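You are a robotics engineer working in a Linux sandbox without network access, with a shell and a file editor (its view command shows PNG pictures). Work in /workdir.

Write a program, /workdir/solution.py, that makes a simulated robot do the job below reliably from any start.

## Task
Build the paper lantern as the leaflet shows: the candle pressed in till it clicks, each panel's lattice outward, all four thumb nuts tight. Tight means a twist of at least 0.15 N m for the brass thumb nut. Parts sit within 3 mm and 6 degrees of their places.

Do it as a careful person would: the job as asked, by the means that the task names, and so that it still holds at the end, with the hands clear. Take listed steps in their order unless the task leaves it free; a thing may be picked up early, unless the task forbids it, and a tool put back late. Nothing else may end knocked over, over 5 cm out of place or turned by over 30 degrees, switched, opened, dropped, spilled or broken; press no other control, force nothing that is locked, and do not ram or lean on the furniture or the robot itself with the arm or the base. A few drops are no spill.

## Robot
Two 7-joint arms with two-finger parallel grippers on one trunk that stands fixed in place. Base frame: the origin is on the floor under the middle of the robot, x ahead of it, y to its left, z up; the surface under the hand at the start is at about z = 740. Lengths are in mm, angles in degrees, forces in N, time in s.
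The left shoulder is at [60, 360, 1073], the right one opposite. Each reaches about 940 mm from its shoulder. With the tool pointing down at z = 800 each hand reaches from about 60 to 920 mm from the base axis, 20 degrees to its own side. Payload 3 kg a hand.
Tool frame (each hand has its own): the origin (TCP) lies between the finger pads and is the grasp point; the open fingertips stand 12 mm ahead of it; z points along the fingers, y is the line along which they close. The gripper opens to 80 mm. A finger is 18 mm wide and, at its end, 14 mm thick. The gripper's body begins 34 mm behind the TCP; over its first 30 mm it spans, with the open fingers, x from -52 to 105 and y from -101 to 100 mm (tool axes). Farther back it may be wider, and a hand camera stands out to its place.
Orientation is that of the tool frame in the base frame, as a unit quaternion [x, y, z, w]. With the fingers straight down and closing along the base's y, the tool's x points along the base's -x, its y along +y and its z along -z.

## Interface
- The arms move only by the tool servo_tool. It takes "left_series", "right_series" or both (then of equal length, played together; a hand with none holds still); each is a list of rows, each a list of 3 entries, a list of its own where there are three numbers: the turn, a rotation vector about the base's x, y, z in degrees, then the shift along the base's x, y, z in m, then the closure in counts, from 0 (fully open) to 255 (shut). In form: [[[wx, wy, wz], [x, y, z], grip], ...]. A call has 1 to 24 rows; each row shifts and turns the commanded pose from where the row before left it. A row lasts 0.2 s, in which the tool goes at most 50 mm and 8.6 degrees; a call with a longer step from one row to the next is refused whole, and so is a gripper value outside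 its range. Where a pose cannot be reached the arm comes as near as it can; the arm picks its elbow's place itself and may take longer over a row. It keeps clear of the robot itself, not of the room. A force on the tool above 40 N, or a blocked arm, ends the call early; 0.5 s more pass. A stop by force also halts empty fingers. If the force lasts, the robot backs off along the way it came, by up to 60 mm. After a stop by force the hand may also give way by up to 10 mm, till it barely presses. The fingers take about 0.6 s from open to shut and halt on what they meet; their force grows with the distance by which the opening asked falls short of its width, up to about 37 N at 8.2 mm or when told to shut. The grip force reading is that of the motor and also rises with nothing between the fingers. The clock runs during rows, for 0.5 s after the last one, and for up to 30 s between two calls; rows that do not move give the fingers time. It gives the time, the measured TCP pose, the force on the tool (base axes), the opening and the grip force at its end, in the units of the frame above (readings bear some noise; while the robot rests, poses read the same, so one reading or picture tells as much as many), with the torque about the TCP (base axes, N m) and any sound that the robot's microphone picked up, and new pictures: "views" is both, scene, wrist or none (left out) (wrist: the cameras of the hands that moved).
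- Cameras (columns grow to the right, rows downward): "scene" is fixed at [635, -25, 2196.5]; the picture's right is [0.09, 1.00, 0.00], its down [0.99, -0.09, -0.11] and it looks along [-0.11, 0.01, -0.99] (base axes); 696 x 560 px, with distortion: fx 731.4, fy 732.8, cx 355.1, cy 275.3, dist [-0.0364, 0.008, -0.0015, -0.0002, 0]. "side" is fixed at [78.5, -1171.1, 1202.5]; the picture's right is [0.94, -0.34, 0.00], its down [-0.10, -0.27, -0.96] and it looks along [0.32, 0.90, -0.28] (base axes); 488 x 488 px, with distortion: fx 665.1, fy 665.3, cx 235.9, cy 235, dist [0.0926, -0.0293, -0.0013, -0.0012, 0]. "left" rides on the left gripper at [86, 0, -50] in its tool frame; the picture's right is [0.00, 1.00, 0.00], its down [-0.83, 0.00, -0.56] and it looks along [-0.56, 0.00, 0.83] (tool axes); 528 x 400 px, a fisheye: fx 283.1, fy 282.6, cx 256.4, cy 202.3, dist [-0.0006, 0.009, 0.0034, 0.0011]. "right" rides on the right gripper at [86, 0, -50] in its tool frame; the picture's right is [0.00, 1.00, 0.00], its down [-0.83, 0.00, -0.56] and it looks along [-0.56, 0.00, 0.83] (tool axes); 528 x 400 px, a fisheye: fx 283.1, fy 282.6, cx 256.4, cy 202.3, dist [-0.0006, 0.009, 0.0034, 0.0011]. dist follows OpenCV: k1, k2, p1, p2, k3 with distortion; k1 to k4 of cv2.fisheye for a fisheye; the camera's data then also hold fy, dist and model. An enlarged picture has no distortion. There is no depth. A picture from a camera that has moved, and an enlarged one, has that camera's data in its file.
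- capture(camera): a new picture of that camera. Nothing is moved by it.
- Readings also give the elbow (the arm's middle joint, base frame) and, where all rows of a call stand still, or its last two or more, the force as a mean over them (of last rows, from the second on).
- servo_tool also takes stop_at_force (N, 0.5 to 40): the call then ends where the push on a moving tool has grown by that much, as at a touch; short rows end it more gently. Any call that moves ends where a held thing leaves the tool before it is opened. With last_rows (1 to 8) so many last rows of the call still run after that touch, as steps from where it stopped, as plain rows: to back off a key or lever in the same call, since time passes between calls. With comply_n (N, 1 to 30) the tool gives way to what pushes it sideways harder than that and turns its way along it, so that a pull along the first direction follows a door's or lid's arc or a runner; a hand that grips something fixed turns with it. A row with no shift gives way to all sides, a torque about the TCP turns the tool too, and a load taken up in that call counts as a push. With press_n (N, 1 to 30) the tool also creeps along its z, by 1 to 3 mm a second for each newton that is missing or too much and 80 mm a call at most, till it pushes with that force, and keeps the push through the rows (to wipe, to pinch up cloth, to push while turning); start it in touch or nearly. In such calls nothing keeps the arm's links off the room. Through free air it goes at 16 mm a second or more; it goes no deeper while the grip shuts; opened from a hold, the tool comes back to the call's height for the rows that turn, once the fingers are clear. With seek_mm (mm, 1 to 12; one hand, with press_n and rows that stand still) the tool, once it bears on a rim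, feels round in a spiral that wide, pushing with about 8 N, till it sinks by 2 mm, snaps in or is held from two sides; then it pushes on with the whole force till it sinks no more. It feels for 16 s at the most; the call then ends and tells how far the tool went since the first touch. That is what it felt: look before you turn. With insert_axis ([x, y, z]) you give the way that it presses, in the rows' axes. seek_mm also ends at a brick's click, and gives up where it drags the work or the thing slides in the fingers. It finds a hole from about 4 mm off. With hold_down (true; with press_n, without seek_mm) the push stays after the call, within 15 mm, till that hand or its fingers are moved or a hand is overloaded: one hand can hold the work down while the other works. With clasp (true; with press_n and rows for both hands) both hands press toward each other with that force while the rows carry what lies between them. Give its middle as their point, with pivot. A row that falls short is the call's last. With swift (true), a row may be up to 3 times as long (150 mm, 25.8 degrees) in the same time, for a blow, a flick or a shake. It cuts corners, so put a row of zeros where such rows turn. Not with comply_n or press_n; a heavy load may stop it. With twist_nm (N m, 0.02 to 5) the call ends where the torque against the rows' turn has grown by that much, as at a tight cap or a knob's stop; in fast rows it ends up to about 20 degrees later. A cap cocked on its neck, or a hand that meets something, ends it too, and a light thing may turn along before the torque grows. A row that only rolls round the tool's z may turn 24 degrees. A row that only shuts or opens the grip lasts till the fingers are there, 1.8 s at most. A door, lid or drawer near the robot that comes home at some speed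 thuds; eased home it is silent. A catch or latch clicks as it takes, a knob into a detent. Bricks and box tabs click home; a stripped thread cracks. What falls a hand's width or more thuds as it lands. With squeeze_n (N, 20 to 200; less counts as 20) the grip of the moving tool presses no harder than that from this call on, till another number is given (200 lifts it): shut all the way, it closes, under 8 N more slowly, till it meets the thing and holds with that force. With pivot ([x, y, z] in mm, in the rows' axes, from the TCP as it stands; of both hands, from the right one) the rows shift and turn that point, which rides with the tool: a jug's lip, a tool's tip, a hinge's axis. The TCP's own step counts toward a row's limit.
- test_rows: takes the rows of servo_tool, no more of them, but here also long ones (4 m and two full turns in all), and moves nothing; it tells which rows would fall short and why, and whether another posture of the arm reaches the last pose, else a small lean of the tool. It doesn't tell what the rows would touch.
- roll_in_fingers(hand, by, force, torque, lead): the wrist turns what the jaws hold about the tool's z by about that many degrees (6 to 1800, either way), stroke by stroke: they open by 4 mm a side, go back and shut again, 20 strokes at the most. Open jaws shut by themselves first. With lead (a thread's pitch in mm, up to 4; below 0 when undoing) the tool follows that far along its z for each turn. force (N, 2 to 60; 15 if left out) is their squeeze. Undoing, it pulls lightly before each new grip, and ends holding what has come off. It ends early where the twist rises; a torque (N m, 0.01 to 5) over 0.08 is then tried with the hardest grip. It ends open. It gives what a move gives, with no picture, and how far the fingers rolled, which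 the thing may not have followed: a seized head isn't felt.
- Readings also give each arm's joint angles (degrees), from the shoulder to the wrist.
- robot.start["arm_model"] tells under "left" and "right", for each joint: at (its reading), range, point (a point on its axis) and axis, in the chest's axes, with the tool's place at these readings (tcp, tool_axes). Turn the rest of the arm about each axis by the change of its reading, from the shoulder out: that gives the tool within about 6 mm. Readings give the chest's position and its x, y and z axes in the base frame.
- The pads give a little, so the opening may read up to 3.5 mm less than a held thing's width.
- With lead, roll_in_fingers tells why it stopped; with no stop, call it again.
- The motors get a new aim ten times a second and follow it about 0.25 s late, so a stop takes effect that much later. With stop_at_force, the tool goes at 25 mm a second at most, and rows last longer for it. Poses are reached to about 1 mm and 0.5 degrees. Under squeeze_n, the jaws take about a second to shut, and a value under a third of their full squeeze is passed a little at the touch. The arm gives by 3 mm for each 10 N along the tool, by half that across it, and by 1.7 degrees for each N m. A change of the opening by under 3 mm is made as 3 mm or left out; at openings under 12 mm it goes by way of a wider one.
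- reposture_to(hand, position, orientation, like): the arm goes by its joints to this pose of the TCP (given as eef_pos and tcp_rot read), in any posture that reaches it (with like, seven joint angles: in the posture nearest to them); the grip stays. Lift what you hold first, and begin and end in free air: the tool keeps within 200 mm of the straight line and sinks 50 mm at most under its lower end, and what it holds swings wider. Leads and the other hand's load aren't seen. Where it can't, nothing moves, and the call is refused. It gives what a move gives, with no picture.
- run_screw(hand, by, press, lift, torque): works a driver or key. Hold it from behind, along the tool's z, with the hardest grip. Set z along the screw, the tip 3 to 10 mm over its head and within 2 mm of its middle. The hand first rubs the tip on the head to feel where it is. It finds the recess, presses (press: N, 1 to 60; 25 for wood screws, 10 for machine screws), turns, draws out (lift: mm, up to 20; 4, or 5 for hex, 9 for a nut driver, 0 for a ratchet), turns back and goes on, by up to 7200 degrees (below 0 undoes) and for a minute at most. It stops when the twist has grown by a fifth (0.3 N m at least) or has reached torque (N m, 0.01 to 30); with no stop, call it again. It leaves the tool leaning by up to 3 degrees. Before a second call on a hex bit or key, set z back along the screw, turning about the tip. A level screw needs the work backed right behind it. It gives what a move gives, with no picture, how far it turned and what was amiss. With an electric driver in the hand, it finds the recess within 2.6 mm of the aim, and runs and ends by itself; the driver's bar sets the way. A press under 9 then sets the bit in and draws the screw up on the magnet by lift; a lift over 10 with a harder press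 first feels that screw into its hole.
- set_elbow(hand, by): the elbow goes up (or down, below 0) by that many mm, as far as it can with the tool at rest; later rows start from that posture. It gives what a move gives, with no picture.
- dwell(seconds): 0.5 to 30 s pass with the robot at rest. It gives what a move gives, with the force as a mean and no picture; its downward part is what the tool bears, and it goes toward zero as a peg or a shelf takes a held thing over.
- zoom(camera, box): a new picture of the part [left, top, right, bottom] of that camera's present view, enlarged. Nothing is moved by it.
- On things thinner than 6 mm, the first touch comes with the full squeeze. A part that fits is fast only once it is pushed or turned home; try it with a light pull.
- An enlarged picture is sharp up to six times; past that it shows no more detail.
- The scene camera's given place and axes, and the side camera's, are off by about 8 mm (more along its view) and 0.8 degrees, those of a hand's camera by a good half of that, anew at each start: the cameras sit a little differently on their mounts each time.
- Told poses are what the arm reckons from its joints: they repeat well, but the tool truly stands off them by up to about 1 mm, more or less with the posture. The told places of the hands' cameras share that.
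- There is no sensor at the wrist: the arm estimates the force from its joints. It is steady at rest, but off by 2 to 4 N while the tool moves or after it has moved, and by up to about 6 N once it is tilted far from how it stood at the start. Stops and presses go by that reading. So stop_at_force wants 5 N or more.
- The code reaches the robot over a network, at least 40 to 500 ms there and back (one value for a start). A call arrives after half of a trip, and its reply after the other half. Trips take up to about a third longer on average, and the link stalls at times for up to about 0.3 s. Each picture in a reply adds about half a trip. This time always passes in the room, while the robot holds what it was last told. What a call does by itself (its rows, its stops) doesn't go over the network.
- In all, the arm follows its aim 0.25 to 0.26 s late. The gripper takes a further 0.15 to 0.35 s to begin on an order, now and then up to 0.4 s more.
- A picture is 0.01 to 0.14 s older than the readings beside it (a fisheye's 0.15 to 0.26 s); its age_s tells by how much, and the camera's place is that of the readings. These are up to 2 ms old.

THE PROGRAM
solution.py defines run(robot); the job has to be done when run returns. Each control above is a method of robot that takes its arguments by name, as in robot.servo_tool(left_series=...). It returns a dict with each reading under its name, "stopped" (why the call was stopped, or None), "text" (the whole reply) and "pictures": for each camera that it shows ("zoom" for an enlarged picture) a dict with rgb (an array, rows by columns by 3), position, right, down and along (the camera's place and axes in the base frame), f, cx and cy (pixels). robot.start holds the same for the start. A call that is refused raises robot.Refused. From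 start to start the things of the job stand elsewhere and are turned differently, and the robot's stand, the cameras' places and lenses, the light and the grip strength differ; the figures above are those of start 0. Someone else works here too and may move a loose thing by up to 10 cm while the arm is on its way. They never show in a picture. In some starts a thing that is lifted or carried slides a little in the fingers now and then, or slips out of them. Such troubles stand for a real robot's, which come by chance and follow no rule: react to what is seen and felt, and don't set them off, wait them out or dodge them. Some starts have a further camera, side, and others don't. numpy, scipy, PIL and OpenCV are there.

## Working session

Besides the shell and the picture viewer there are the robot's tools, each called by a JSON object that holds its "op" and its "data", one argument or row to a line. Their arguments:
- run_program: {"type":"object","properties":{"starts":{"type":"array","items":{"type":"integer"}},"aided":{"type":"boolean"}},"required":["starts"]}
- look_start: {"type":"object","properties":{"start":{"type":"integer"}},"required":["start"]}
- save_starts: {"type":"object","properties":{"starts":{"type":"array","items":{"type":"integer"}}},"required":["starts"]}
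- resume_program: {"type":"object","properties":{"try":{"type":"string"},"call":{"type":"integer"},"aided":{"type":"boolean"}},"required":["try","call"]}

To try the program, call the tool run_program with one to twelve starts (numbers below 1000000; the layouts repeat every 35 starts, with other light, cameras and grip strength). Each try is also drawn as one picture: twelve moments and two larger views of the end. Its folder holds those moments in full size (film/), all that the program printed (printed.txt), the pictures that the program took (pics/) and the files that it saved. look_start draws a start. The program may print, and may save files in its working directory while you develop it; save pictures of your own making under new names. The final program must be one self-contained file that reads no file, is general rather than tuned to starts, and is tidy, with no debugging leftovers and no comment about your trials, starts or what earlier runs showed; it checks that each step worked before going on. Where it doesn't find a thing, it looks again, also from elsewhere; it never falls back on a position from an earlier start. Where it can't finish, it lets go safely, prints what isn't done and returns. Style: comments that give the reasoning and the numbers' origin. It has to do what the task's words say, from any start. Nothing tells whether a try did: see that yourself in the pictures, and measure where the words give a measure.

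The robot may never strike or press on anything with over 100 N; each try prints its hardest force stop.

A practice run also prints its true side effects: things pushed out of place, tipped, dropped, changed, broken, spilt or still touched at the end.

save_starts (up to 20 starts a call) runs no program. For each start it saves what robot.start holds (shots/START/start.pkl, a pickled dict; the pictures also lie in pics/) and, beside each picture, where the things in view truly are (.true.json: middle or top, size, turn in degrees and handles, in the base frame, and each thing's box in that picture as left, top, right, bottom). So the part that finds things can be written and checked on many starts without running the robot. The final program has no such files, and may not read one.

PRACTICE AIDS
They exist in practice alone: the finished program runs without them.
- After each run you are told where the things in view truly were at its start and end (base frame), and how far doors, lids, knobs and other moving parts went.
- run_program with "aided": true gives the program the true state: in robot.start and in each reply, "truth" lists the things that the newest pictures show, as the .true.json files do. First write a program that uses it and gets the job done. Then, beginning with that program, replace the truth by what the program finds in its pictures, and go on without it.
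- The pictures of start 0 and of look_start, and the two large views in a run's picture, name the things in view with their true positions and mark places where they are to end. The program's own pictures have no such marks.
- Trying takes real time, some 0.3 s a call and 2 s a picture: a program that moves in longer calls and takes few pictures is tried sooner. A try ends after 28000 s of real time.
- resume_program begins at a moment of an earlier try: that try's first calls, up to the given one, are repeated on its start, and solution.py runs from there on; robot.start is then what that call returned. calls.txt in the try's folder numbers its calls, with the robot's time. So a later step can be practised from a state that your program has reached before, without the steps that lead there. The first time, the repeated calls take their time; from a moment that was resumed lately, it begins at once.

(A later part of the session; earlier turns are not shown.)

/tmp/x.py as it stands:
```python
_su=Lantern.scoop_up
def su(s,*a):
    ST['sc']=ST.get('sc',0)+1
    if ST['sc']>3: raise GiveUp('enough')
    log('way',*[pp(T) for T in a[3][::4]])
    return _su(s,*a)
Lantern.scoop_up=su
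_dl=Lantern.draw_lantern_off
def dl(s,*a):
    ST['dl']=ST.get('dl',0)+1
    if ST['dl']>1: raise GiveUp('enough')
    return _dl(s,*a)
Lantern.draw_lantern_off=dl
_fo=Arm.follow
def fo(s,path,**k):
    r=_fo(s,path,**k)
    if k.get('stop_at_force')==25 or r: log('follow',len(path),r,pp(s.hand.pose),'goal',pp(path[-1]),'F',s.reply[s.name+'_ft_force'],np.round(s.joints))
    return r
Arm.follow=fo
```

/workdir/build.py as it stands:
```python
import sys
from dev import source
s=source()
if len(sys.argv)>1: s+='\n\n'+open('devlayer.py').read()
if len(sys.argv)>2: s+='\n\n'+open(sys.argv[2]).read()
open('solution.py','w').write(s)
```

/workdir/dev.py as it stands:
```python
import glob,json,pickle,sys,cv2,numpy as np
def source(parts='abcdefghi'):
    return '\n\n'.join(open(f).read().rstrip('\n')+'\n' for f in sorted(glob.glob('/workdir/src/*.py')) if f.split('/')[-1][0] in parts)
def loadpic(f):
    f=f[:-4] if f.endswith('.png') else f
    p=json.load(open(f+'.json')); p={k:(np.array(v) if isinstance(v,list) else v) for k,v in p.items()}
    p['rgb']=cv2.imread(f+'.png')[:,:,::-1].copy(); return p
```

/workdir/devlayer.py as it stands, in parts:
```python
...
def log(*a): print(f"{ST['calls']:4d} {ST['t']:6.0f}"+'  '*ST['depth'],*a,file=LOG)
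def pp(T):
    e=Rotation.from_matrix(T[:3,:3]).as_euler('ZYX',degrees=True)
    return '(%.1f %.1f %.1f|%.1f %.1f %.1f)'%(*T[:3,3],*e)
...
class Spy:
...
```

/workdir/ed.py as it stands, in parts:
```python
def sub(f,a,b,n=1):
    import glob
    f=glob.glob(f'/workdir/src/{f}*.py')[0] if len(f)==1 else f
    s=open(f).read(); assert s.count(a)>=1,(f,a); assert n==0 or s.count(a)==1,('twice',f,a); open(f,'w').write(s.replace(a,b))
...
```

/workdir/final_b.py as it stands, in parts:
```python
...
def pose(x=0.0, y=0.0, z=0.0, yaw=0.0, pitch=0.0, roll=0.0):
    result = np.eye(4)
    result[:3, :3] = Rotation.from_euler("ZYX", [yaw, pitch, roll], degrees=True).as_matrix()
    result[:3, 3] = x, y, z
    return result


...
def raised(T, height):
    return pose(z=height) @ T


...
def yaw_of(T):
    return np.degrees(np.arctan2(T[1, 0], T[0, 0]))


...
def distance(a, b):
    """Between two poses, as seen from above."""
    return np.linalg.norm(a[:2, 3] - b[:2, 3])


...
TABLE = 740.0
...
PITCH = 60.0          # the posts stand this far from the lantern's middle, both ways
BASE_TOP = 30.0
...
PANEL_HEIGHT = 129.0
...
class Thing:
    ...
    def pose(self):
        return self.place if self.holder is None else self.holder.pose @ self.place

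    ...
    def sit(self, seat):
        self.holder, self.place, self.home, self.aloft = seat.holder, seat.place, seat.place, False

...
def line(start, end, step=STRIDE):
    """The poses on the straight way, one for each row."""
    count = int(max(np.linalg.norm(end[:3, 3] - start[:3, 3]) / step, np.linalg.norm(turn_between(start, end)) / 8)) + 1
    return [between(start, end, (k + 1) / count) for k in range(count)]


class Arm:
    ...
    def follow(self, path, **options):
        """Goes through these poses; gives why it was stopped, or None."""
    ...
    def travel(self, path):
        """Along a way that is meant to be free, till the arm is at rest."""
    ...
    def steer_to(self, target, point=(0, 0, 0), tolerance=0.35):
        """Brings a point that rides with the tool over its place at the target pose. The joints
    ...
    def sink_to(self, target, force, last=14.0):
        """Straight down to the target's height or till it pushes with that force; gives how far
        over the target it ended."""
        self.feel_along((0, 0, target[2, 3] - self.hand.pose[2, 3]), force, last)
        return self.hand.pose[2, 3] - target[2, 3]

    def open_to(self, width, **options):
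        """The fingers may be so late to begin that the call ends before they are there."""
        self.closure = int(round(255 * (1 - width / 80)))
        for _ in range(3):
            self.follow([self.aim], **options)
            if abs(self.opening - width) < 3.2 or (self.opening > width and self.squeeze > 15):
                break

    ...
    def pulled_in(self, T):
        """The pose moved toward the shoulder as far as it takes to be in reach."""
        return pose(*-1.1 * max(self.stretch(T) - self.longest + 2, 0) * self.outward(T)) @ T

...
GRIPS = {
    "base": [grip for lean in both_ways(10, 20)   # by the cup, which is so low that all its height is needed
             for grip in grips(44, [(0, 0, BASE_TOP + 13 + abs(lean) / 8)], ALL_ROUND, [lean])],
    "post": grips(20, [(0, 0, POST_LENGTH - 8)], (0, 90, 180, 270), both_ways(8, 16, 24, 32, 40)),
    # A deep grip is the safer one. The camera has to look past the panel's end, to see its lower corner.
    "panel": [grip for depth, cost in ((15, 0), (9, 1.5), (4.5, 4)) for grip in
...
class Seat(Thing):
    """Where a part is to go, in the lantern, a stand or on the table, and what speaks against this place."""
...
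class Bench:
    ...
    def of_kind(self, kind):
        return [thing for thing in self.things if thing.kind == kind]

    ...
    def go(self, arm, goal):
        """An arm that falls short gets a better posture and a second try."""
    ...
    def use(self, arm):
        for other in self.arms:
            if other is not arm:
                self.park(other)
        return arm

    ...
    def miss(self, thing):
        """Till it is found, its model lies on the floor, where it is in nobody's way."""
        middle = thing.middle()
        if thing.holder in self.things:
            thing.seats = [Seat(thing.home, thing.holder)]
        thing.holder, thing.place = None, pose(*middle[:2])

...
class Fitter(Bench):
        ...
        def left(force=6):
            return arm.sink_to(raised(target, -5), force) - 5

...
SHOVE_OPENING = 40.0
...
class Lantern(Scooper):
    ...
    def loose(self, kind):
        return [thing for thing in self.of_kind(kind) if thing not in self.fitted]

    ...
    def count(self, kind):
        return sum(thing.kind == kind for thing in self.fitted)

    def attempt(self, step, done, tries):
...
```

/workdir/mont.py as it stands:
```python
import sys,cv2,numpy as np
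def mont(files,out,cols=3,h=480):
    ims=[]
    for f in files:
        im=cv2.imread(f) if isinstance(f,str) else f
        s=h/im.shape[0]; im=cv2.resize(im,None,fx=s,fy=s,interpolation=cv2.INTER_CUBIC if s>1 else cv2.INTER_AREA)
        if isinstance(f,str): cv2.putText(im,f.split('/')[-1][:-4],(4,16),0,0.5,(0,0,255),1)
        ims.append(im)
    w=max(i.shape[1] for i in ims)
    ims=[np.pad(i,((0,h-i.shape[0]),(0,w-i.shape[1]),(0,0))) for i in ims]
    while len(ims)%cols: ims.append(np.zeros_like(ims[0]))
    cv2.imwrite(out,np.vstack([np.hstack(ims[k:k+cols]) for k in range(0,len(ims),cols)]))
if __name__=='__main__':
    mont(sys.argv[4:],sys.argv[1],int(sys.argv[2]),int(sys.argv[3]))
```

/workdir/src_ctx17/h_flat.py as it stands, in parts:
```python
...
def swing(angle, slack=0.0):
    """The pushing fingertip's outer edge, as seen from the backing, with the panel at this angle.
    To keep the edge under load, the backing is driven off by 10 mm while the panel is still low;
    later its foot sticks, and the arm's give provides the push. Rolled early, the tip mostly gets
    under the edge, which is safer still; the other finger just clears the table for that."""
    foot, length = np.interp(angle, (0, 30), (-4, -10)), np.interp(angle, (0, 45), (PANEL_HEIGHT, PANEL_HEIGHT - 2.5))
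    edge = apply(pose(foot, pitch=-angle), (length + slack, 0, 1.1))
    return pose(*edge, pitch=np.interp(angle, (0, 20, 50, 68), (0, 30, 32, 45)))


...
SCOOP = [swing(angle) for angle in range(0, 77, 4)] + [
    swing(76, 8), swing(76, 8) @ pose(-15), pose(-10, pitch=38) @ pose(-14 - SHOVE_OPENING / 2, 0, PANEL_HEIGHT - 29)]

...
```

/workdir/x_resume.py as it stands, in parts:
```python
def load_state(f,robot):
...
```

```bash
cd /workdir; grep -n "> fit_panel\|> fit_frame" runs/074_start179/log.txt runs/074_start178/log.txt; ls runs/074_start179/*.pkl runs/074_start178/*.pkl | xargs -n1 basename | tr '\n' ' '; echo; sed -n 325,398p runs/073_start179/calls.txt | tr '\n' ';'; echo; tail -42 runs/073_start178/calls.txt | tr '\n' ';'; grep -B2 -A12 "frame is not seen" runs/074_start179/log.txt | cut -c1-220; cat e24.py
```

```text
runs/074_start179/log.txt:288: 220    487 > fit_panel 
runs/074_start179/log.txt:325: 246    541 > fit_panel 
runs/074_start179/log.txt:360: 284    607 > fit_panel 
runs/074_start179/log.txt:403: 328    679 > fit_panel 
runs/074_start179/log.txt:429: 357    731 > fit_frame 
runs/074_start179/log.txt:473: 401    820 > fit_frame 
runs/074_start178/log.txt:340: 265    516 > fit_panel 
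runs/074_start178/log.txt:416: 320    600 > fit_panel 
runs/074_start178/log.txt:448: 345    645 > fit_panel 
runs/074_start178/log.txt:474: 370    689 > fit_panel 
runs/074_start178/log.txt:501: 400    733 > fit_frame 
state231.pkl state502.pkl step104.pkl step135.pkl step163.pkl step193.pkl step218.pkl step237.pkl step265.pkl step320.pkl step345.pkl step370.pkl step400.pkl step42.pkl step425.pkl step489.pkl step514.pkl step576.pkl step630.pkl step646.pkl state389.pkl step118.pkl step140.pkl step162.pkl step193.pkl step220.pkl step246.pkl step284.pkl step328.pkl step357.pkl step401.pkl step42.pkl step424.pkl step493.pkl step550.pkl step607.pkl step89.pkl 
325 679.0 s servo_tool;326 679.4 s capture;327 682.8 s servo_tool;328 683.1 s capture;329 694.1 s servo_tool;330 694.5 s zoom;331 697.9 s servo_tool;332 698.3 s zoom;333 701.7 s servo_tool;334 702.1 s zoom;335 711.5 s servo_tool;336 713.6 s servo_tool;337 717.1 s servo_tool;338 718.7 s servo_tool;339 721.4 s servo_tool;340 724.3 s servo_tool;341 725.5 s servo_tool;342 729.8 s servo_tool;343 732.0 s servo_tool;344 734.3 s servo_tool;345 734.6 s capture;346 737.9 s servo_tool;347 738.2 s capture;348 741.4 s servo_tool;349 741.8 s capture;350 751.7 s servo_tool;351 752.1 s zoom;352 755.5 s servo_tool;353 755.9 s zoom;354 759.3 s servo_tool;355 759.6 s zoom;356 766.8 s servo_tool;357 768.9 s servo_tool;358 772.4 s servo_tool;359 774.1 s servo_tool;360 775.3 s servo_tool;361 778.0 s servo_tool;362 783.6 s servo_tool;363 789.3 s servo_tool;364 791.3 s servo_tool;365 792.6 s servo_tool;366 796.8 s servo_tool;367 799.7 s servo_tool;368 800.0 s capture;369 803.5 s servo_tool;370 803.8 s capture;371 807.0 s servo_tool;372 807.4 s capture;373 817.8 s servo_tool;374 818.1 s zoom;375 821.5 s servo_tool;376 821.9 s zoom;377 825.3 s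 servo_tool;378 825.7 s zoom;379 830.8 s servo_tool;380 833.8 s servo_tool;381 835.6 s servo_tool;382 838.4 s servo_tool;383 839.9 s servo_tool;384 840.9 s servo_tool;385 845.2 s servo_tool;386 850.2 s servo_tool;387 850.6 s capture;388 854.0 s servo_tool;389 854.4 s capture;390 857.8 s servo_tool;391 858.1 s capture;392 868.1 s servo_tool;393 868.4 s zoom;394 871.8 s servo_tool;395 872.2 s zoom;396 875.4 s servo_tool;397 875.8 s zoom;398 880.4 s servo_tool;
416 798.7 s servo_tool;417 798.8 s zoom;418 798.9 s zoom;419 800.9 s servo_tool;420 801.0 s zoom;421 802.2 s servo_tool;422 804.8 s servo_tool;423 804.8 s zoom;424 806.0 s servo_tool;425 807.0 s servo_tool;426 812.3 s servo_tool;427 815.1 s servo_tool;428 816.2 s servo_tool;429 818.0 s servo_tool;430 818.1 s zoom;431 819.6 s servo_tool;432 820.2 s test_rows;433 821.0 s servo_tool;434 825.8 s servo_tool;435 825.8 s zoom;436 826.6 s test_rows;437 827.3 s servo_tool;438 828.9 s servo_tool;439 831.1 s servo_tool;440 832.3 s servo_tool;441 833.8 s servo_tool;442 837.9 s servo_tool;443 838.9 s servo_tool;444 844.3 s servo_tool;445 845.2 s servo_tool;446 845.4 s capture;447 848.4 s servo_tool;448 848.5 s capture;449 851.5 s servo_tool;450 851.6 s capture;451 862.1 s servo_tool;452 862.2 s zoom;453 865.2 s servo_tool;454 865.3 s zoom;455 868.3 s servo_tool;456 868.4 s zoom;457 891.1 s servo_tool; 387    786       fit 2 base:0.89 post:0.37 post:0.45 post:0.45 post:0.24 panel:0.14 frame:0.35 candle:0.56 | base(-1.7 0.4 0.2|0.4 0.0 0.0) 
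 389    792     fit 1 frame:0.31 base:0.46 post:0.36 post:0.66 post:0.35 post:0.62 candle:0.31 | base(0.8 -0.1 -0.1|-0.4 0.0 0.0) frame(3.8 0.7 -0.1|1.2 0.0 0.0) f389_18
 389    792     !! finish the frame is not seen in its place
 389    792 > look_for  frame(501.3 73.4 0.0|0.0 0.0 0.0)
 395    802   fit 3 base:0.10 post:0.03 post:0.08 post:0.07 post:0.11 panel:0.19 panel:0.24 panel:0.15 panel:0.19 candle:0.12 | base(-4.3 -0.6 -0.6|-0.5 0.0 0.0) f395_19
 395    802   fit 3 panel stand:0.84 | panel stand(-0.6 -0.9 -0.2|0.1 0.0 0.0) 
 395    802   fit 3 frame:0.33 base:0.52 post:0.42 post:0.24 post:0.45 post:0.03 candle:0.42 | base(0.3 -0.3 0.6|0.9 0.0 0.0) frame(0.7 1.1 0.6|0.2 0.0 0.0) f395_20
 395    802   hunt   frame(490.3 70.5 864.3|-118.5 -12.0 -40.1) (0.0 0.0 0.0|0.0 0.0 0.0)  True => 1.29
 395    802   > identify  frame(490.3 70.5 864.3|-118.5 -12.0 -40.1)
 401    820     hunt   frame(495.0 90.6 740.0|147.7 0.0 0.0) (0.0 0.0 0.0|0.0 0.0 0.0)  False => 0.63
 401    820     fit 3 frame:0.29 | frame(-0.9 0.0 -0.0|-0.6 0.0 0.0) f401_21
 401    820     hunt   frame(501.2 74.3 903.9|-125.0 5.3 -10.1) (0.0 0.0 0.0|0.0 0.0 0.0)  True => 1.47
 401    820     fit 3 frame:0.96 | frame(0.0 0.1 7.6|0.7 -9.7 4.6) 
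 401    820   identify => True
 401    820 look_for => True
# stress: drop a panel somewhere on its way, recover it, N times; then finish the panels
def run(robot):
    b=load_state(STATE,Spy(robot)); ST['job']=b; rng=np.random.default_rng(SEED); left=[N]
    lower=b.lower
    def drop(arm,thing,seat,nudge,again):
        if left[0] and seat.in_lantern and thing.kind==KIND:
            left[0]-=1; target=raised(seat.pose@inverse(thing.place),seat.heights(KIND)[0])
            way=route(arm,arm.aim,target,arm.opening,b.obstacles(arm.hand),thing,inverse(thing.place))
            k=int(len(way)*rng.uniform(*SPAN))+1; arm.travel(way[:k]); print('drop',pp(thing.pose)); log('DROP',pp(thing.pose))
            arm.closure=int(255*(1-(arm.opening+8)/80)); arm.follow([arm.aim]*5); arm.closure=255; arm.follow([arm.aim]*5)
            b.check_hold(arm)
        return lower(arm,thing,seat,nudge,again)
    b.lower=drop
    step=dict(post=b.fit_post,panel=b.fit_panel,nut=b.fit_nut)[KIND]
    try: b.attempt(step,lambda:b.count(KIND)>=GOAL,N+6)
    except GiveUp as e: print('GIVEUP',e)
    except Exception: print(traceback.format_exc()[-500:])
    print(b.count(KIND),ST['calls'])
```

```bash
cd /workdir && cat src/e_plan.py; sed -n 95,230p src/a_geometry.py
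```

```text
# ---------------------------------------------------------------------------------------------
# Choosing grips and ways
# ---------------------------------------------------------------------------------------------

CLEAR_HEIGHT = 948.0   # the lantern with a nut standing on a stud reaches up to 939
SLIDERS = ("post", "panel", "candle")   # these can slide some 15 mm in the fingers and still be held


def hand_boxes(opening):
    """The hand as boxes in the tool frame (x, |y| and z, each from and to), as measured in
    pictures. All but the fingers carry a margin of 4 mm."""
    inner = opening / 2
    return np.array([
        [-9.5, 9.5, inner, inner + 15, -5, 10.5], [-6, 6, inner, inner + 15, 10, 12],   # fingertips
        [-11, 11, inner, inner + 19, -10, -5], [-12, 12, inner, inner + 28, -34, -10],  # fingers
        [-21, 21, 0, 105, -110, -33], [-30, 30, 0, 105, -110, -43],                     # body
        [70, 99, 0, 17, -110, -47], [28, 113, 0, 17, -110, -67],                        # camera
        [-57, -28, 0, 34, -110, -41],                                                   # plug
        [-68, 68, 0, 68, -270, -106]])                                                  # wrist


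def box_gaps(points, boxes):
    """From the nearest of these points to the nearest of these boxes; 0 inside."""
    outside = np.maximum(boxes[:, None, 0::2] - points, points - boxes[:, None, 1::2]).clip(0)
    return np.sqrt((outside ** 2).sum(-1).min(initial=1e6))


def room(arm, T, opening, obstacles):
    """How far the hand and the forearm keep off the obstacles at this pose; 0 if they touch them
    or the table."""
    boxes = hand_boxes(opening)
    extremes = np.stack([boxes[:, 0:2], boxes[:, [3, 3]] * [-1, 1], boxes[:, 4:6]], 1) * T[2, :3, None]
    lowest = T[2, 3] + extremes.min(2).sum(1).min()
    if lowest < TABLE + 1:
        return 0.0
    obstacles = obstacles[obstacles[:, 2] > lowest - 25]
    wrist, toward_elbow = arm.forearm(T)
    along = np.clip((obstacles - wrist) @ toward_elbow, 0, FOREARM)
    forearm = np.linalg.norm(obstacles - wrist - np.outer(along, toward_elbow), axis=1).min(initial=1e3) - 75
    fork = cdist(arm.fork(T), obstacles[obstacles[:, 2] > wrist[2] - 150]).min(initial=1e3) - arm.fork_radius
    local = apply(inverse(T), obstacles[np.linalg.norm(obstacles - T[:3, 3], axis=1) < 300])
    local[:, 1] = np.abs(local[:, 1])
    return max(0.0, min(forearm, fork, box_gaps(local, boxes)))


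def column_room(arm, T, opening, obstacles, straight=25):
    """The least room on the way up from this pose, whose first part has to be straight."""
    if not (arm.reaches(T) and arm.reaches(raised(T, straight))):
        return 0.0
    least = np.inf
    for height in (0, 15, 35, 60, 90, 130, 180):
        least = min(least, room(arm, arm.pulled_in(raised(T, height)), opening, obstacles))
        if least == 0:
            break
    return least


def load_room(load, T, obstacles):
    """How far the box around a thing keeps off the obstacles when the thing is at this pose."""
    corners = np.concatenate([solid.corners for solid in load.solids])
    near = obstacles[np.linalg.norm(obstacles - T[:3, 3], axis=1) < 200]
    return box_gaps(apply(inverse(T), near), np.c_[corners.min(0), corners.max(0)].reshape(1, 6))


def route(arm, start, goal, opening, obstacles, load=None, grip=None):
    """A clear way up, across and down, or None. load: what is held, with the tool at grip in its frame."""
    hang, floors = 35.0, [CLEAR_HEIGHT]
    slack = 2.4 if load is not None and load.kind in SLIDERS else 1
    if load is not None:
        corners = apply(inverse(load.pose @ grip), load.corners())
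        hang = max(12.0, *(T[2, 3] - apply(T, corners)[:, 2].min() for T in (start, goal)))
        floors = [TABLE + 45, TABLE + 110, CLEAR_HEIGHT]   # what is carried low cannot fall far
    inward = -arm.outward(between(start, goal, 0.5))
    aside = unit(goal[:2, 3] - start[:2, 3])[::-1] * [1, -1]
    for floor in floors:
        up, over = (raised(T, max(floor + hang - T[2, 3], 0)) for T in (start, goal))
        rising, sinking = (line(a, b) if a[2, 3] != b[2, 3] else [] for a, b in ((start, up), (over, goal)))
        margin = 0 if floor == CLEAR_HEIGHT else 12
        for bulge in (0 * inward, 70 * inward, 60 * aside, -60 * aside, 150 * inward):
            middle = arm.across(up, over, bulge)
            way = [arm.pulled_in(T) for T in rising + middle + sinking]
            margins = [0] * len(rising) + [margin] * len(middle) + [0] * len(sinking)
            if all(room(arm, T, opening, obstacles) > least
                   and (load is None or load_room(load, T @ inverse(grip), obstacles) > 2 + least * slack)
                   for T, least in zip(way, margins)):
                return way
    return None


class Grip:
    """A tool pose in a part's frame, the part's width there, and what speaks against this grip.
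    The hand may come down that far aside, wide open; the jaws then draw the part to their middle."""

    def __init__(self, place, width, cost, aside=0.0):
        self.place, self.start, self.width, self.cost = place, place @ pose(y=aside), width, cost
        self.opening = 80.0 if aside else width + 14 if width > 5 else 12.5   # the panels stand close together


def grips(width, places, yaws, leans, frame=np.eye(4), cost=0.0):
    """Leaning, and gripping off the first place, are for where nothing else reaches."""
    return [Grip(frame @ tool(*place, yaw, lean), width,
                 cost + abs(lean) / 8 + np.linalg.norm(np.subtract(place, places[0])) / 25)
            for place in places for yaw in yaws for lean in leans]


def with_off_centre(choices):
    """For a part so near to something tall that the hand has no room right over it."""
    return choices + [Grip(grip.place, grip.width, grip.cost + 5, side * (35 - grip.width / 2))
                      for grip in choices for side in (-1, 1)]


def both_ways(*angles):
    return [0] + [sign * angle for angle in angles for sign in (-1, 1)]


ALL_ROUND = range(0, 360, 15)
LYING = pose(z=18, pitch=90) @ pose(z=-CANDLE_LENGTH / 2)   # the candle on its side, seen from the table
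# The fingertips stand 12 mm ahead of the TCP: these heights keep them 3 mm off what lies below.
GRIPS = {
    "base": [grip for lean in both_ways(10, 20)   # by the cup, which is so low that all its height is needed
             for grip in grips(44, [(0, 0, BASE_TOP + 13 + abs(lean) / 8)], ALL_ROUND, [lean])],
    "post": grips(20, [(0, 0, POST_LENGTH - 8)], (0, 90, 180, 270), both_ways(8, 16, 24, 32, 40)),
    # A deep grip is the safer one. The camera has to look past the panel's end, to see its lower corner.
    "panel": [grip for depth, cost in ((15, 0), (9, 1.5), (4.5, 4)) for grip in
              grips(4.5, [(x, 0, PANEL_HEIGHT - depth) for x in both_ways(15, 30)], (0, 180), both_ways(8, 16, 24, 32), cost=cost)
              if abs((grip.place @ MOUNT)[0, 3]) > 70],
    "frame": [grip for side in (0, 90, 180, 270) for grip in
              grips(26, [(x, 62, 15.5) for x in both_ways(20)], (0, 180), both_ways(10, 20), pose(yaw=side))],
    "nut": grips(23, [(0, 0, 15), (0, 0, 18.5)], ALL_ROUND, [0]),   # upright, to be turned about the tool's axis
    # Taken at a slant while it lies, the candle comes upright at the opposite slant.
    "candle": [Grip(tool(-1, 0, 35, 0, lean), 36, abs(lean - 45) / 8) for lean in (45, 40, 50)]
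    + grips(36, [(0, 0, 42)], range(0, 360, 30), both_ways(20), cost=2),   # if it has landed on its foot
}
# For merely moving a part to a better place. Beside the posts the hand may have room only along
# the candle; it is then taken by its ends, above the wick.
ANY_GRIPS = {
    "nut": grips(23, [(0, 0, 16)], ALL_ROUND, both_ways(10, 20, 30))
    + [Grip(pose(yaw=yaw) @ tool(-7 * np.sign(lean), 0, 17, 0, lean), 23, abs(lean) / 8 + 1)   # with the very tips
       for yaw in ALL_ROUND for lean in (30, -30, -36, -42)],
    "candle": [Grip(inverse(LYING) @ pose(x, 0, 18, roll=roll) @ tool(0, 0, 0, yaw, lean) @ pose(z=-1 - abs(roll) / 6),
                    36, abs(lean) / 8 + abs(x) / 8 + abs(roll) / 5)
               for x in both_ways(17) for roll in both_ways(12, 24) for yaw in (0, 180) for lean in both_ways(15, 30, 42)]
    + [Grip(inverse(LYING) @ pose(z=18) @ tool(0, 0, 0, yaw, lean) @ pose(z=-15.5), CANDLE_LENGTH, 3 + abs(lean) / 8)
       for yaw in (90, 270) for lean in both_ways(15, 30, 42)],
    "frame": GRIPS["frame"],
    "post": [grip for side in (0, 90, 180, 270) for grip in
             grips(20, [(z, 0, 6) for z in (65, 35, 95, 5, 120)], (0, 180), both_ways(15, 30), pose(yaw=side, pitch=-90))],
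}
# A fallen post is taken at a slant, like the candle, and by the side that is up.
UPRIGHTING = [Grip(pose(yaw=side) @ tool(-lean / 7, 0, POST_LENGTH - 18, 0, lean), 20, lean / 20)
              for side in (0, 90, 180, 270) for lean in (0, 20, 32, 45, 50)]
TIPPING = (-46, 32)   # the leans at which the plug and the camera just clear the table
# Heights over its seat at which a part is lined up: just over where it first meets anything.
# A post may have slid; a panel has to pass the studs' tips first, then the tops of the grooves.
LINE_UP = {"candle": (28,), "post": (44, 24), "panel": (158, 134), "frame": (27,), "nut": (16,)}


def grips_as_it_lies(nut, leans):
    """Grips across a nut's flange, however it lies. With the tool at a slant the fingers stay a
    little short, so that their tips still clear the table when the slant is reversed."""
    axis, middle = nut.pose[:3, 2], apply(nut.pose, (0, 0, 10.5))
    yaws = range(0, 360, 20) if abs(axis[2]) > 0.7 else np.degrees(np.arctan2(axis[1], axis[0])) + np.array([0, 180])
    floor = nut.corners()[:, 2].min()
    return [Grip(inverse(nut.pose) @ pose(*middle[:2], floor, yaw) @ tool(-4 * np.sign(lean), 0, 16, 0, lean), 23, abs(lean) / 20)
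            for yaw in yaws for lean in leans]


class Seat(Thing):
    """Where a part is to go, in the lantern, a stand or on the table, and what speaks against this place."""

    def __init__(self, place, holder=None, cost=0.0):
        super().__init__("seat", place, holder, [])
        self.cost = cost
        self.in_lantern = holder is not None and holder.kind == "base"

    def heights(self, kind):
        return LINE_UP[kind] if self.in_lantern or kind == "post" else (25,)

    def taking(self, thing, grip):
        return self


class TiltedSeat(Seat):
    """Its place is that of the tool: the part is set on the table below, as it then hangs."""

    def taking(self, thing, grip):
        place = self.place @ inverse(grip.place)
        lowest = min(apply(place, solid.corners)[:, 2].min() for solid in thing.solids)
        if tilt_of(place) < tilt_of(thing.pose) - 65:
            return Seat(raised(place, TABLE - lowest), cost=self.cost)
        return None


def plans_for(arm, thing, choices, seats, obstacles, tried):
    """Ways (cost, grip, seat) in which this arm can take the thing and set it down. A grip that has
    been tried on it counts as worse."""
    plans = []
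    costs = {grip: grip.cost + 1.2 * tried.count((arm, thing, grip)) for grip in choices}
    for grip in sorted(choices, key=costs.get):
        if plans and costs[grip] > min(plan[0] for plan in plans):
            break
        start = thing.pose @ grip.start
        start_room = column_room(arm, start, grip.opening, obstacles)
        for seat in filter(None, [seat.taking(thing, grip) for seat in seats if start_room > 0]):
            end = seat.pose @ grip.place
            end_room = column_room(arm, end, grip.opening, obstacles, seat.heights(thing.kind)[0])
            if end_room > 0:
                # Room counts most; then a short way for the last joint, well within its range. A wrist
                # that is all but straight follows badly.
                turns = np.array([arm.wrist_turn(start), arm.wrist_turn(end)]) + 40
                strain = np.ptp(turns) / 300 + (np.abs(turns) / 400 + (np.abs(turns) - 100).clip(0) / 80).sum()
                strain += sum(max(15 - arm.wrist_bend(T), 0) for T in (start, end)) / 10
                plans.append((costs[grip] + seat.cost + 5 / (1 + start_room) + 5 / (1 + end_room) + strain, grip, seat))
    return plans
        high = np.c_[outline, np.full(count, top)]
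        sides = np.roll(low, -1, axis=0) - low
        self.corners = np.r_[low, high]
        self.normals = np.r_[unit(np.cross(sides, [0, 0, 1])), [[0, 0, -1], [0, 0, 1]]]
        self.offsets = np.r_[(self.normals[:count] * low).sum(1), -bottom, top]
        edges = zip(np.r_[low, high, low], np.r_[low + sides, high + sides, high])
        points, tangents = [], []
        for a, b in edges:
            length = np.linalg.norm(b - a)
            samples = int(np.clip(length / spacing, 4 if count == 4 else 1, 30))
            if length > 0.9:
                points.append(a + np.outer((np.arange(samples) + 0.5) / samples, b - a))
                tangents.append(np.tile((b - a) / length, (samples, 1)))
        self.edge_points = np.concatenate(points) if points else np.empty((0, 3))
        self.edge_tangents = np.concatenate(tangents) if points else np.empty((0, 3))
        # What the hand has to keep off: the edges, and rings across the top.
        rim = self.edge_points[self.edge_points[:, 2] == top][::4]
        self.surface = np.concatenate([self.edge_points[::2], self.corners]
                                      + [rim + share * (high.mean(0) - rim) for share in (0.25, 0.5, 0.75)])


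def box(material, x, y, z):
    """Each of x, y, z is a range, or a width around zero."""
    (x0, x1), (y0, y1), (z0, z1) = [(-r / 2, r / 2) if np.isscalar(r) else sorted(r) for r in (x, y, z)]
    return Solid(material, [(x0, y0), (x1, y0), (x1, y1), (x0, y1)], z0, z1)


def drum(material, diameter, z, x=0.0, y=0.0, spacing=2.5):
    count = int(np.clip(diameter * 1.5, 10, 32))
    angles = np.arange(count) * 2 * np.pi / count
    radius = diameter / (1 + np.cos(np.pi / count))
    return Solid(material, np.c_[x + radius * np.cos(angles), y + radius * np.sin(angles)], *z, spacing)


PITCH = 60.0          # the posts stand this far from the lantern's middle, both ways
BASE_TOP = 30.0
CUP_RIM = 41.0
CANDLE_LENGTH = 55.0
POST_LENGTH = 130.0   # from the shoulder to the top of the wood
TENON = 18.0
STUD_TOP = 152.0      # over the post's shoulder
PANEL_HEIGHT = 129.0
FRAME_THICKNESS = 14.0
NUT_HEIGHT = 17.0
CORNERS = [(-1, -1), (1, -1), (1, 1), (-1, 1)]
POST_HOLES = [pose(30 * i, 30 * j, 28) for i, j in CORNERS]   # in their stands
PANEL_SLOTS = [pose(0, y, 8) for y in (-60, -20, 20, 60)]
SOCKETS = [pose(PITCH * i, PITCH * j, BASE_TOP, np.degrees(np.arctan2(-j, -i)) - 45) for i, j in CORNERS]   # grooves inward

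# A part's origin is the middle of the face that it stands on; a post's is at its shoulder.
# A post's grooves face its +x and +y, a panel's lattice its -y, a candle's wick its +z.
SHAPES = {
    "base": [box(DARK, 150, 150, (0, BASE_TOP)), drum(BRASS, 44.5, (BASE_TOP, CUP_RIM))]
    + [box(BLACK, (53.5 * i, 66.5 * i), (53.5 * j, 66.5 * j), (29.9, 30.01)) for i, j in CORNERS],
    "candle": [drum(WHITE, 36, (2, CANDLE_LENGTH - 2)), drum(WHITE, 33, (0, CANDLE_LENGTH))],
    "post": [box(WOOD, 20, 20, (0, POST_LENGTH)), box(WOOD, 12, 12, (3 - TENON, 0)),
             drum(BRASS, 6, (POST_LENGTH, STUD_TOP - 1.5)), drum(BRASS, 3.6, (POST_LENGTH, STUD_TOP))],
    "stud": [drum(BRASS, 6, (POST_LENGTH, STUD_TOP - 1.5), spacing=0.7)],
    "panel": [box(DARK, 109, (-2.25, 1.25), (0, PANEL_HEIGHT)), box(WHITE, 109, (1.25, 2.25), (0, PANEL_HEIGHT))],
    "frame": [box(DARK, 150, (49 * i, 75 * i), (0, FRAME_THICKNESS)) for i in (-1, 1)]
    + [box(DARK, (49 * i, 75 * i), 98, (0, FRAME_THICKNESS)) for i in (-1, 1)]
    + [drum(BLACK, 8, (13.9, 14.01), PITCH * i, PITCH * j) for i, j in CORNERS],
    "nut": [drum(BRASS, 24.2, (5, NUT_HEIGHT - 1.5)), drum(BRASS, 22, (4, NUT_HEIGHT)), drum(BRASS, 16, (0, 4)),
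            drum(BLACK, 6.5, (-0.01, 0.1), spacing=0.7)],
    "post stand": [box(PALE, 110, 110, (0, 28))],
    "panel stand": [box(PALE, 135, 160, (0, 26))],
}


class Thing:
    """A part at a pose. One that sits in another (its holder) moves with that one; its home is
    the middle of its play there."""

    def __init__(self, kind, place, holder=None, solids=None):
        self.kind, self.place, self.home, self.holder = kind, place, place, holder
        self.aloft = False   # it has come to rest on or against something
        self.seats = []      # where it is looked for first, should it be missed
        self.solids = SHAPES[kind] if solids is None else solids
        self.edge_points = np.concatenate([np.empty((0, 3))] + [solid.edge_points for solid in self.solids])
        self.edge_tangents = np.concatenate([np.empty((0, 3))] + [solid.edge_tangents for solid in self.solids])

    @property
    def pose(self):
        return self.place if self.holder is None else self.holder.pose @ self.place

    @pose.setter
    def pose(self, T):
        self.place = T if self.holder is None else inverse(self.holder.pose) @ T

    def hand_to(self, holder):
        T = self.pose
        self.holder = holder
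        self.pose = T

    def settle(self):
        """Onto the table, or home in its holder, so that the errors of many fits don't add up."""
        if self.holder:
            self.place = self.home
        elif not self.aloft:
            self.place = raised(self.place, TABLE - self.corners()[:, 2].min())

    def sit(self, seat):
        self.holder, self.place, self.home, self.aloft = seat.holder, seat.place, seat.place, False

    def turn_round(self, yaw):
        self.place, self.home = self.place @ pose(yaw=yaw), self.home @ pose(yaw=yaw)

    def sits_in(self, other):
        return self.holder is not None and (self.holder is other or self.holder.sits_in(other))

    def middle(self):
        corners = self.corners()
        return (corners.min(0) + corners.max(0)) / 2

    def corners(self):
        return apply(self.pose, np.concatenate([solid.corners for solid in self.solids]))


def cast(origin, directions, things):
    """The material that each ray meets first (the table if nothing else), and how far off."""
    reach = np.full(len(directions), np.inf)
    material = np.full(len(directions), GREEN)
    for thing in things:
        back = inverse(thing.pose)
        start, rays = apply(back, origin), directions @ back[:3, :3].T
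        for solid in thing.solids:
            middle = solid.corners.mean(0) - start
            radius = np.linalg.norm(solid.corners - start - middle, axis=1).max()
            near = np.flatnonzero(middle @ middle - (rays @ middle) ** 2 < radius ** 2)
            slope = rays[near] @ solid.normals.T
            steps = (solid.offsets - solid.normals @ start) / np.where(np.abs(slope) < 1e-9, 1e-9, slope)
            enter = np.where(slope < 0, steps, -np.inf).max(1)
            leave = np.where(slope >= 0, steps, np.inf).min(1)
            hit = (enter < leave) & (enter > 0) & (enter < reach[near])
            reach[near[hit]], material[near[hit]] = enter[hit], solid.material
    return material, reach
```

```bash
cd /workdir && cat > x_adapt.py <<'X'
def adapt(b,base,vacant,lost):
    "state of another run of the same start: move the base, leave this side vacant, miss the loose panel"
    yaw=yaw_of(b.base.pose); b.base.place=pose(*base[:2],TABLE,yaw+(base[2]-yaw+45)%90-45); b.work_spot=b.base.place
    sides=sorted([pose(yaw=90*k)@pose(0,-PITCH,BASE_TOP) for k in range(4)],key=lambda T:-distance(b.base.pose@T,pose(*vacant)))
    for p,T in zip([p for p in b.of_kind('panel') if p in b.fitted],sides): p.sit(Seat(T,b.base))
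    p,=b.loose('panel'); b.miss(p); p.place=pose(*lost); p.seats=[]; b.grip=GRIPS['panel'][0]
    return p
_fo=Arm.follow
def fo(s,path,**k):
    r=_fo(s,path,**k)
    if k.get('stop_at_force')==25 or r: log('follow',len(path),r,pp(s.hand.pose),'goal',pp(path[-1]),'F',s.reply[s.name+'_ft_force'],np.round(s.joints))
    return r
Arm.follow=fo
X
cat > /tmp/e.py <<'X'
def run(robot):
    b=load_state('/workdir/runs/074_start179/step328.pkl',Spy(robot)); ST['job']=b
    p=adapt(b,(495,76,147),(528,126),(530,440))
    sk=b.skim
    def skim(arm,way,gap):
        log('way',*[pp(T) for T in way[::3]])
        b.use(arm).open_to(SHOVE_OPENING)
        b.go(arm, arm.pulled_in(raised(way[0], 45)))
        arm.steer_to(raised(way[0], 14), tolerance=0.7)
        rise = max(arm.sink_to(raised(way[0], -4), 6) - 4 + gap, -2.5); log('rise',rise)
        way = [arm.aim] + [raised(T, rise) for T in way]
        path=[T for a, c in zip(way, way[1:]) for T in line(a, c, 5)]
        for k in range(0,len(path),6):
            r=arm.follow(path[k:k+6],stop_at_force=25)
            b.robot.capture(camera=arm.name)
            if r: return False
        return True
    b.skim=skim
    try: b.attempt(b.fit_panel,lambda:b.count('panel')>=4,1)
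    except Exception: print(traceback.format_exc()[-300:])
    print(b.count('panel'),ST['calls'])
X
cat x_resume.py x_adapt.py /tmp/e.py > /tmp/x.py; python3 build.py dev /tmp/x.py
```

```text
(no output)
```

{"op": "resume_program", "data": {
  "try": "073_start179",
  "call": 397
}}

```text
start 179: the program ran to its end; ended at 946 s after 38 calls; force stops 1, the hardest at 40 N; side effects: none; picture: runs/075_start179/film.png
truly, at the start (base frame, mm): lantern base middle [557.0, -55.0, 760.0], turned -169.0 degrees; lantern post middle [727.0, -161.0, 835.0], turned -13.0 degrees; paper panel middle [694.0, 126.0, 812.0], turned -83.0 degrees; lantern post middle [713.0, -219.0, 835.0], turned -103.0 degrees; paper panel middle [737.0, 131.0, 812.0], turned -83.0 degrees; lantern post middle [771.0, -233.0, 835.0], turned 77.0 degrees; paper panel middle [773.0, 136.0, 812.0], turned -83.0 degrees; lantern post middle [785.0, -175.0, 835.0], turned 167.0 degrees; paper panel middle [817.0, 142.0, 812.0], turned -83.0 degrees; lantern top frame middle [661.0, 407.0, 747.0], turned 66.0 degrees; candle middle [569.0, -352.0, 758.0], turned 116.0 degrees; brass thumb nut middle [634.0, -365.0, 748.0], turned -44.0 degrees; brass thumb nut middle [613.0, -255.0, 748.0], turned 126.0 degrees; brass thumb nut middle [436.0, -101.0, 748.0], turned -139.0 degrees; brass thumb nut middle [691.0, -368.0, 748.0], turned -20.0 degrees; post stand middle [749.0, -197.0, 754.0], turned -103.0 degrees
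truly, at the end (base frame, mm): lantern base middle [495.0, 76.0, 760.0], turned 147.0 degrees; lantern post middle [412.0, 57.0, 837.0], turned -33.0 degrees; paper panel middle [462.0, 25.0, 834.0], turned -33.0 degrees; lantern post middle [513.0, -7.0, 837.0], turned 58.0 degrees; paper panel middle [546.0, 43.0, 834.0], turned 57.0 degrees; lantern post middle [477.0, 159.0, 837.0], turned -123.0 degrees; paper panel middle [532.0, 449.0, 742.0], turned -114.0 degrees; lantern post middle [578.0, 94.0, 837.0], turned 147.0 degrees; paper panel middle [444.0, 107.0, 834.0], turned -123.0 degrees; lantern top frame middle [666.0, 406.0, 747.0], turned 66.0 degrees; candle middle [495.0, 76.0, 800.0], turned 163.0 degrees; brass thumb nut middle [634.0, -365.0, 748.0], turned -44.0 degrees; brass thumb nut middle [613.0, -255.0, 748.0], turned 126.0 degrees; brass thumb nut middle [436.0, -101.0, 748.0], turned -139.0 degrees; brass thumb nut middle [691.0, -368.0, 748.0], turned -20.0 degrees; panel stand middle [755.0, 134.0, 753.0], turned -83.0 degrees
Setback: the fallen panel did not come up
'panel')>=4,1)
         ~~~~~~~~~^^^^^^^^^^^^^^^^^^^^^^^^^^^^^^^^^^^^^^^^^^
  File "solution.py", line 2936, in attempt
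    return _attempt(s,st,done,tries)
  File "solution.py", line 2759, in attempt
    raise GiveUp("a step failed again and again")
<run_path>.GiveUp: a step failed again and again

3 38
```

```bash
cd /workdir; cut -c1-330 runs/075_start179/log.txt | grep -v " end \|hunt" | sed 's/   */ /g'; python3 mont.py /tmp/m.png 4 300 $(ls runs/075_start179/pics/*left.png | sort | tail -10)
```

```text
 0 0 > look_for panel(530.0 440.0 0.0|0.0 0.0 0.0)
 6 888 fit 3 frame:0.87 | frame(-1.8 0.1 -0.4|-0.0 0.0 0.0) 
 6 888 > identify panel(581.4 425.4 744.0|-114.9 -0.6 90.3)
 12 905 fit 3 panel:1.00 | panel(2.9 0.2 3.0|-0.0 -0.0 0.0) 
 12 905 fit 3 panel:1.00 | panel(-2.9 -0.3 2.9|-0.0 0.0 -0.0) 
 12 905 fit 3 panel:0.04 | panel(1.2 -0.8 0.0|0.1 0.0 0.0) f12_0
 12 905 fit 3 panel:0.04 | panel(0.4 0.6 -0.0|0.9 0.0 0.0) f12_1
 12 905 fit 3 panel:0.04 | panel(0.0 0.4 0.1|0.0 0.0 -0.4) f12_2
 12 905 fit 3 panel:0.05 | panel(-0.1 0.3 1.9|0.0 0.0 0.5) f12_3
 12 905 identify => True
 12 905 look_for => True
 12 905 joints [ 3 -34 -29 140 -16 71 -16] [ -30 -16 21 136 6 59 -132]
 12 905 > fit_panel 
 12 905 > stand_panel_up panel(579.9 425.0 742.2|65.4 -0.0 -90.0)
 12 905 > scoop_up panel(579.9 425.0 742.2|65.4 -0.0 -90.0) left grip(0.0 0.0 114.0|180.0 0.0 180.0)c0.0 seat(814.5 139.6 748.0|-82.5 0.0 0.0)
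 12 905 way (426.3 495.5 753.1|65.4 0.0 180.0) (442.5 488.1 763.6|65.4 0.0 168.0) (451.6 483.9 778.2|65.4 0.0 150.0) (464.9 477.8 801.2|65.4 0.0 149.2) (480.5 470.6 821.1|65.4 0.0 148.4) (499.8 461.8 835.0|65.4 0.0 143.7) (522.9 451.2 842.1|65.4 0.0 135.0) (536.4 445.0 855.2|65.4 0.0 135.0)
 15 915 steer 1 miss [-0.3 -0.15 -0.1 ] lag [-0.5 1.11 -0.2 ] q7 -122.3 -135 stretch 319
 16 918 touch stopped in row 9 ( F [0.9, -0.1, -0.8] T [-0.24, 0.01, -0.11] o 40.1
 16 918 follow 9 stopped in row 9 (left hand): the force on the tool changed by as much as was asked; the commanded pose now lies on the row's line, as far along as the tool got (426.4 496.0 752.4|65.3 0.2 180.0) goal (426.1 496.7 748.9|65.4 0.0 180.0) F [0.9, -0.1, -0.8] [ -29. 22. 4. 154. -19. 5. -121.]
 16 918 sink_to left (426.3 495.5 749.1|65.4 0.0 180.0) 6 => 3.30
 16 918 rise -1.3000000000000456
 17 920 follow 6 None (441.1 487.3 754.5|65.7 -0.5 177.1) goal (441.1 488.7 754.5|65.4 0.0 177.0) F [4.1, -0.4, -1.2] [ -30. 23. 7. 153. -18. 2. -121.]
 19 922 follow 6 None (446.3 485.0 769.6|65.5 -0.1 159.3) goal (446.2 486.4 769.8|65.4 0.0 159.0) F [3.2, 0.3, -0.7] [ -59. 28. 26. 158. -25. -15. -126.]
 21 925 follow 6 None (458.4 480.2 788.6|65.6 0.0 149.8) goal (458.0 481.0 788.7|65.4 0.0 149.6) F [2.1, -1.8, -2.1] [ -70. 32. 33. 158. -33. -21. -125.]
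 23 928 follow 6 None (472.2 473.8 810.3|65.6 -0.2 149.0) goal (472.3 474.4 810.3|65.4 0.0 148.8) F [1.6, -0.6, -0.6] [ -73. 29. 38. 158. -35. -18. -121.]
 25 930 follow 6 None (489.7 466.4 827.0|65.8 -0.0 147.5) goal (489.6 466.5 828.0|65.4 0.0 147.3) F [0.6, -1.4, -0.2] [ -76. 29. 42. 157. -36. -17. -117.]
 27 933 follow 6 None (510.9 455.6 837.8|65.6 -0.1 139.6) goal (511.0 456.7 837.8|65.4 0.0 139.3) F [0.3, -1.1, -0.9] [ -77. 34. 45. 156. -35. -23. -122.]
 29 935 follow 6 None (534.6 445.1 844.8|65.5 0.0 135.4) goal (534.3 446.0 845.0|65.4 0.0 135.0) F [2.0, -0.8, -0.3] [ -75. 37. 45. 153. -35. -26. -121.]
 31 938 follow 6 None (544.1 440.6 862.1|65.5 0.0 135.4) goal (543.6 441.7 861.9|65.4 0.0 135.0) F [3.2, 2.3, 0.3] [ -77. 35. 48. 153. -35. -24. -118.]
 33 940 follow 6 None (538.4 443.2 843.3|65.4 0.0 139.0) goal (538.2 444.2 843.7|65.4 0.0 138.9) F [1.5, -1.6, 0.9] [ -73. 35. 45. 152. -33. -23. -119.]
 35 943 follow 4 None (531.6 446.6 826.9|65.4 0.1 141.9) goal (531.9 447.1 827.0|65.4 0.0 142.0) F [1.8, -2.0, 1.2] [ -69. 34. 41. 152. -31. -22. -120.]
 37 945 shut 0.0 22.9
 38 946 !! scoop_up the fallen panel did not come up
```

View /tmp/m.png

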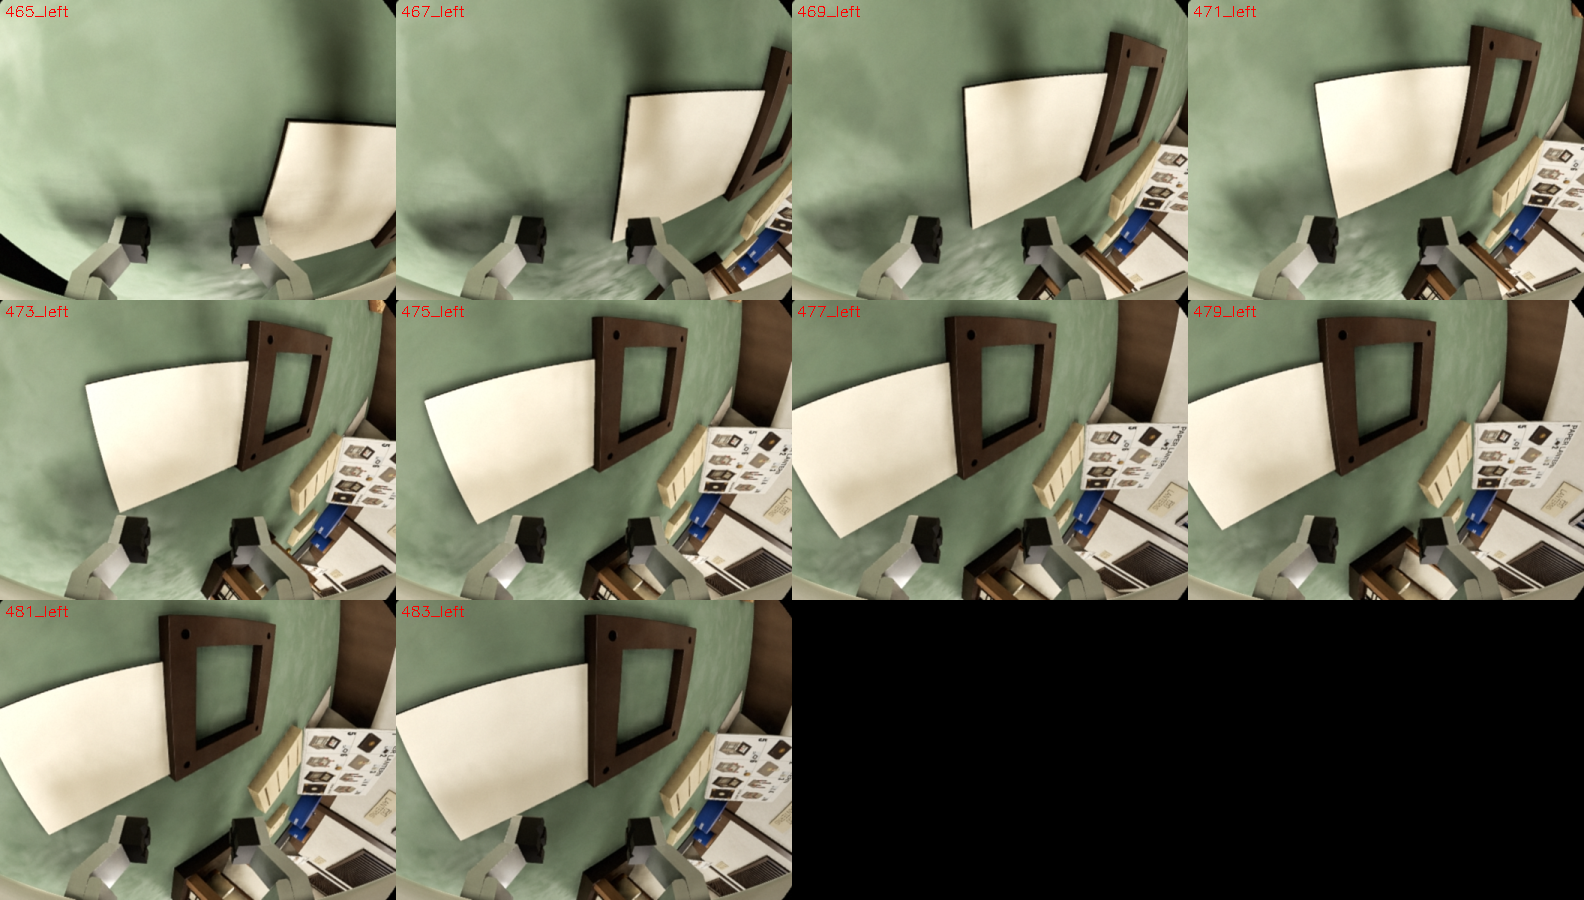

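```bash
cd /workdir && python3 - <<'X'
from ed import sub
f='src/h_flat.py'
sub(f,'''    To keep the edge under load, the backing is driven off by 10 mm while the panel is still low;
    later its foot sticks, and the arm's give provides the push. Rolled early, the tip mostly gets
    under the edge, which is safer still; the other finger just clears the table for that."""
    foot, length = np.interp(angle, (0, 30), (-4, -10)), np.interp(angle, (0, 45), (PANEL_HEIGHT, PANEL_HEIGHT - 2.5))
''','''    To keep the edge under load, the backing is driven off by 20 mm while the panel is still low,
    fastest at first, where the joints change their way and may hang back by a millimetre. Later the
    panel's foot sticks, and the arm's give provides the push. Rolled early, the tip mostly gets
    under the edge, which is safer still; the other finger just clears the table for that."""
    foot = -np.interp(angle, (0, 4, 8, 16, 30), (3, 9, 13, 17, 20))
    length = np.interp(angle, (0, 45), (PANEL_HEIGHT, PANEL_HEIGHT - 2.5))
''')
sub(f,"pose(-10, pitch=38)","pose(-20, pitch=38)")
X
cat > x_scoop.py <<'X'
def scoop_trials(b,p,n):
    "scoop n times, letting the panel fall back each time; then for good"
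    su=b.scoop_up; left=[n]
    def trial(panel,arm,grip,way,seat):
        if left[0]<=0: return su(panel,arm,grip,way,seat)
        left[0]-=1; b.tried.append((arm,panel,grip)); up=panel.pose[2,1]; b.miss(panel)
        ok=b.skim(arm,way,-0.6)
        if ok: arm.open_to(0,squeeze_n=200)
        print('trial',ok,arm.opening,arm.name,pp(way[0]),'paper up' if up>0 else 'lattice up'); b.robot.capture(camera=arm.name)
        arm.open_to(SHOVE_OPENING); arm.travel(line(arm.aim,arm.aim@pose(z=-45),8))
    b.scoop_up=trial
X
cat > /tmp/e.py <<'X'
def run(robot):
    b=load_state('/workdir/runs/074_start179/step328.pkl',Spy(robot)); ST['job']=b
    p=adapt(b,(495,76,147),(528,126),(530,440)); scoop_trials(b,p,3)
    try: b.attempt(b.fit_panel,lambda:b.count('panel')>=4,3)
    except Exception: print(traceback.format_exc()[-100:])
    print(b.count('panel'),ST['calls'])
X
cat x_resume.py x_adapt.py x_scoop.py /tmp/e.py > /tmp/x.py; python3 build.py dev /tmp/x.py
```

```text
(no output)
```

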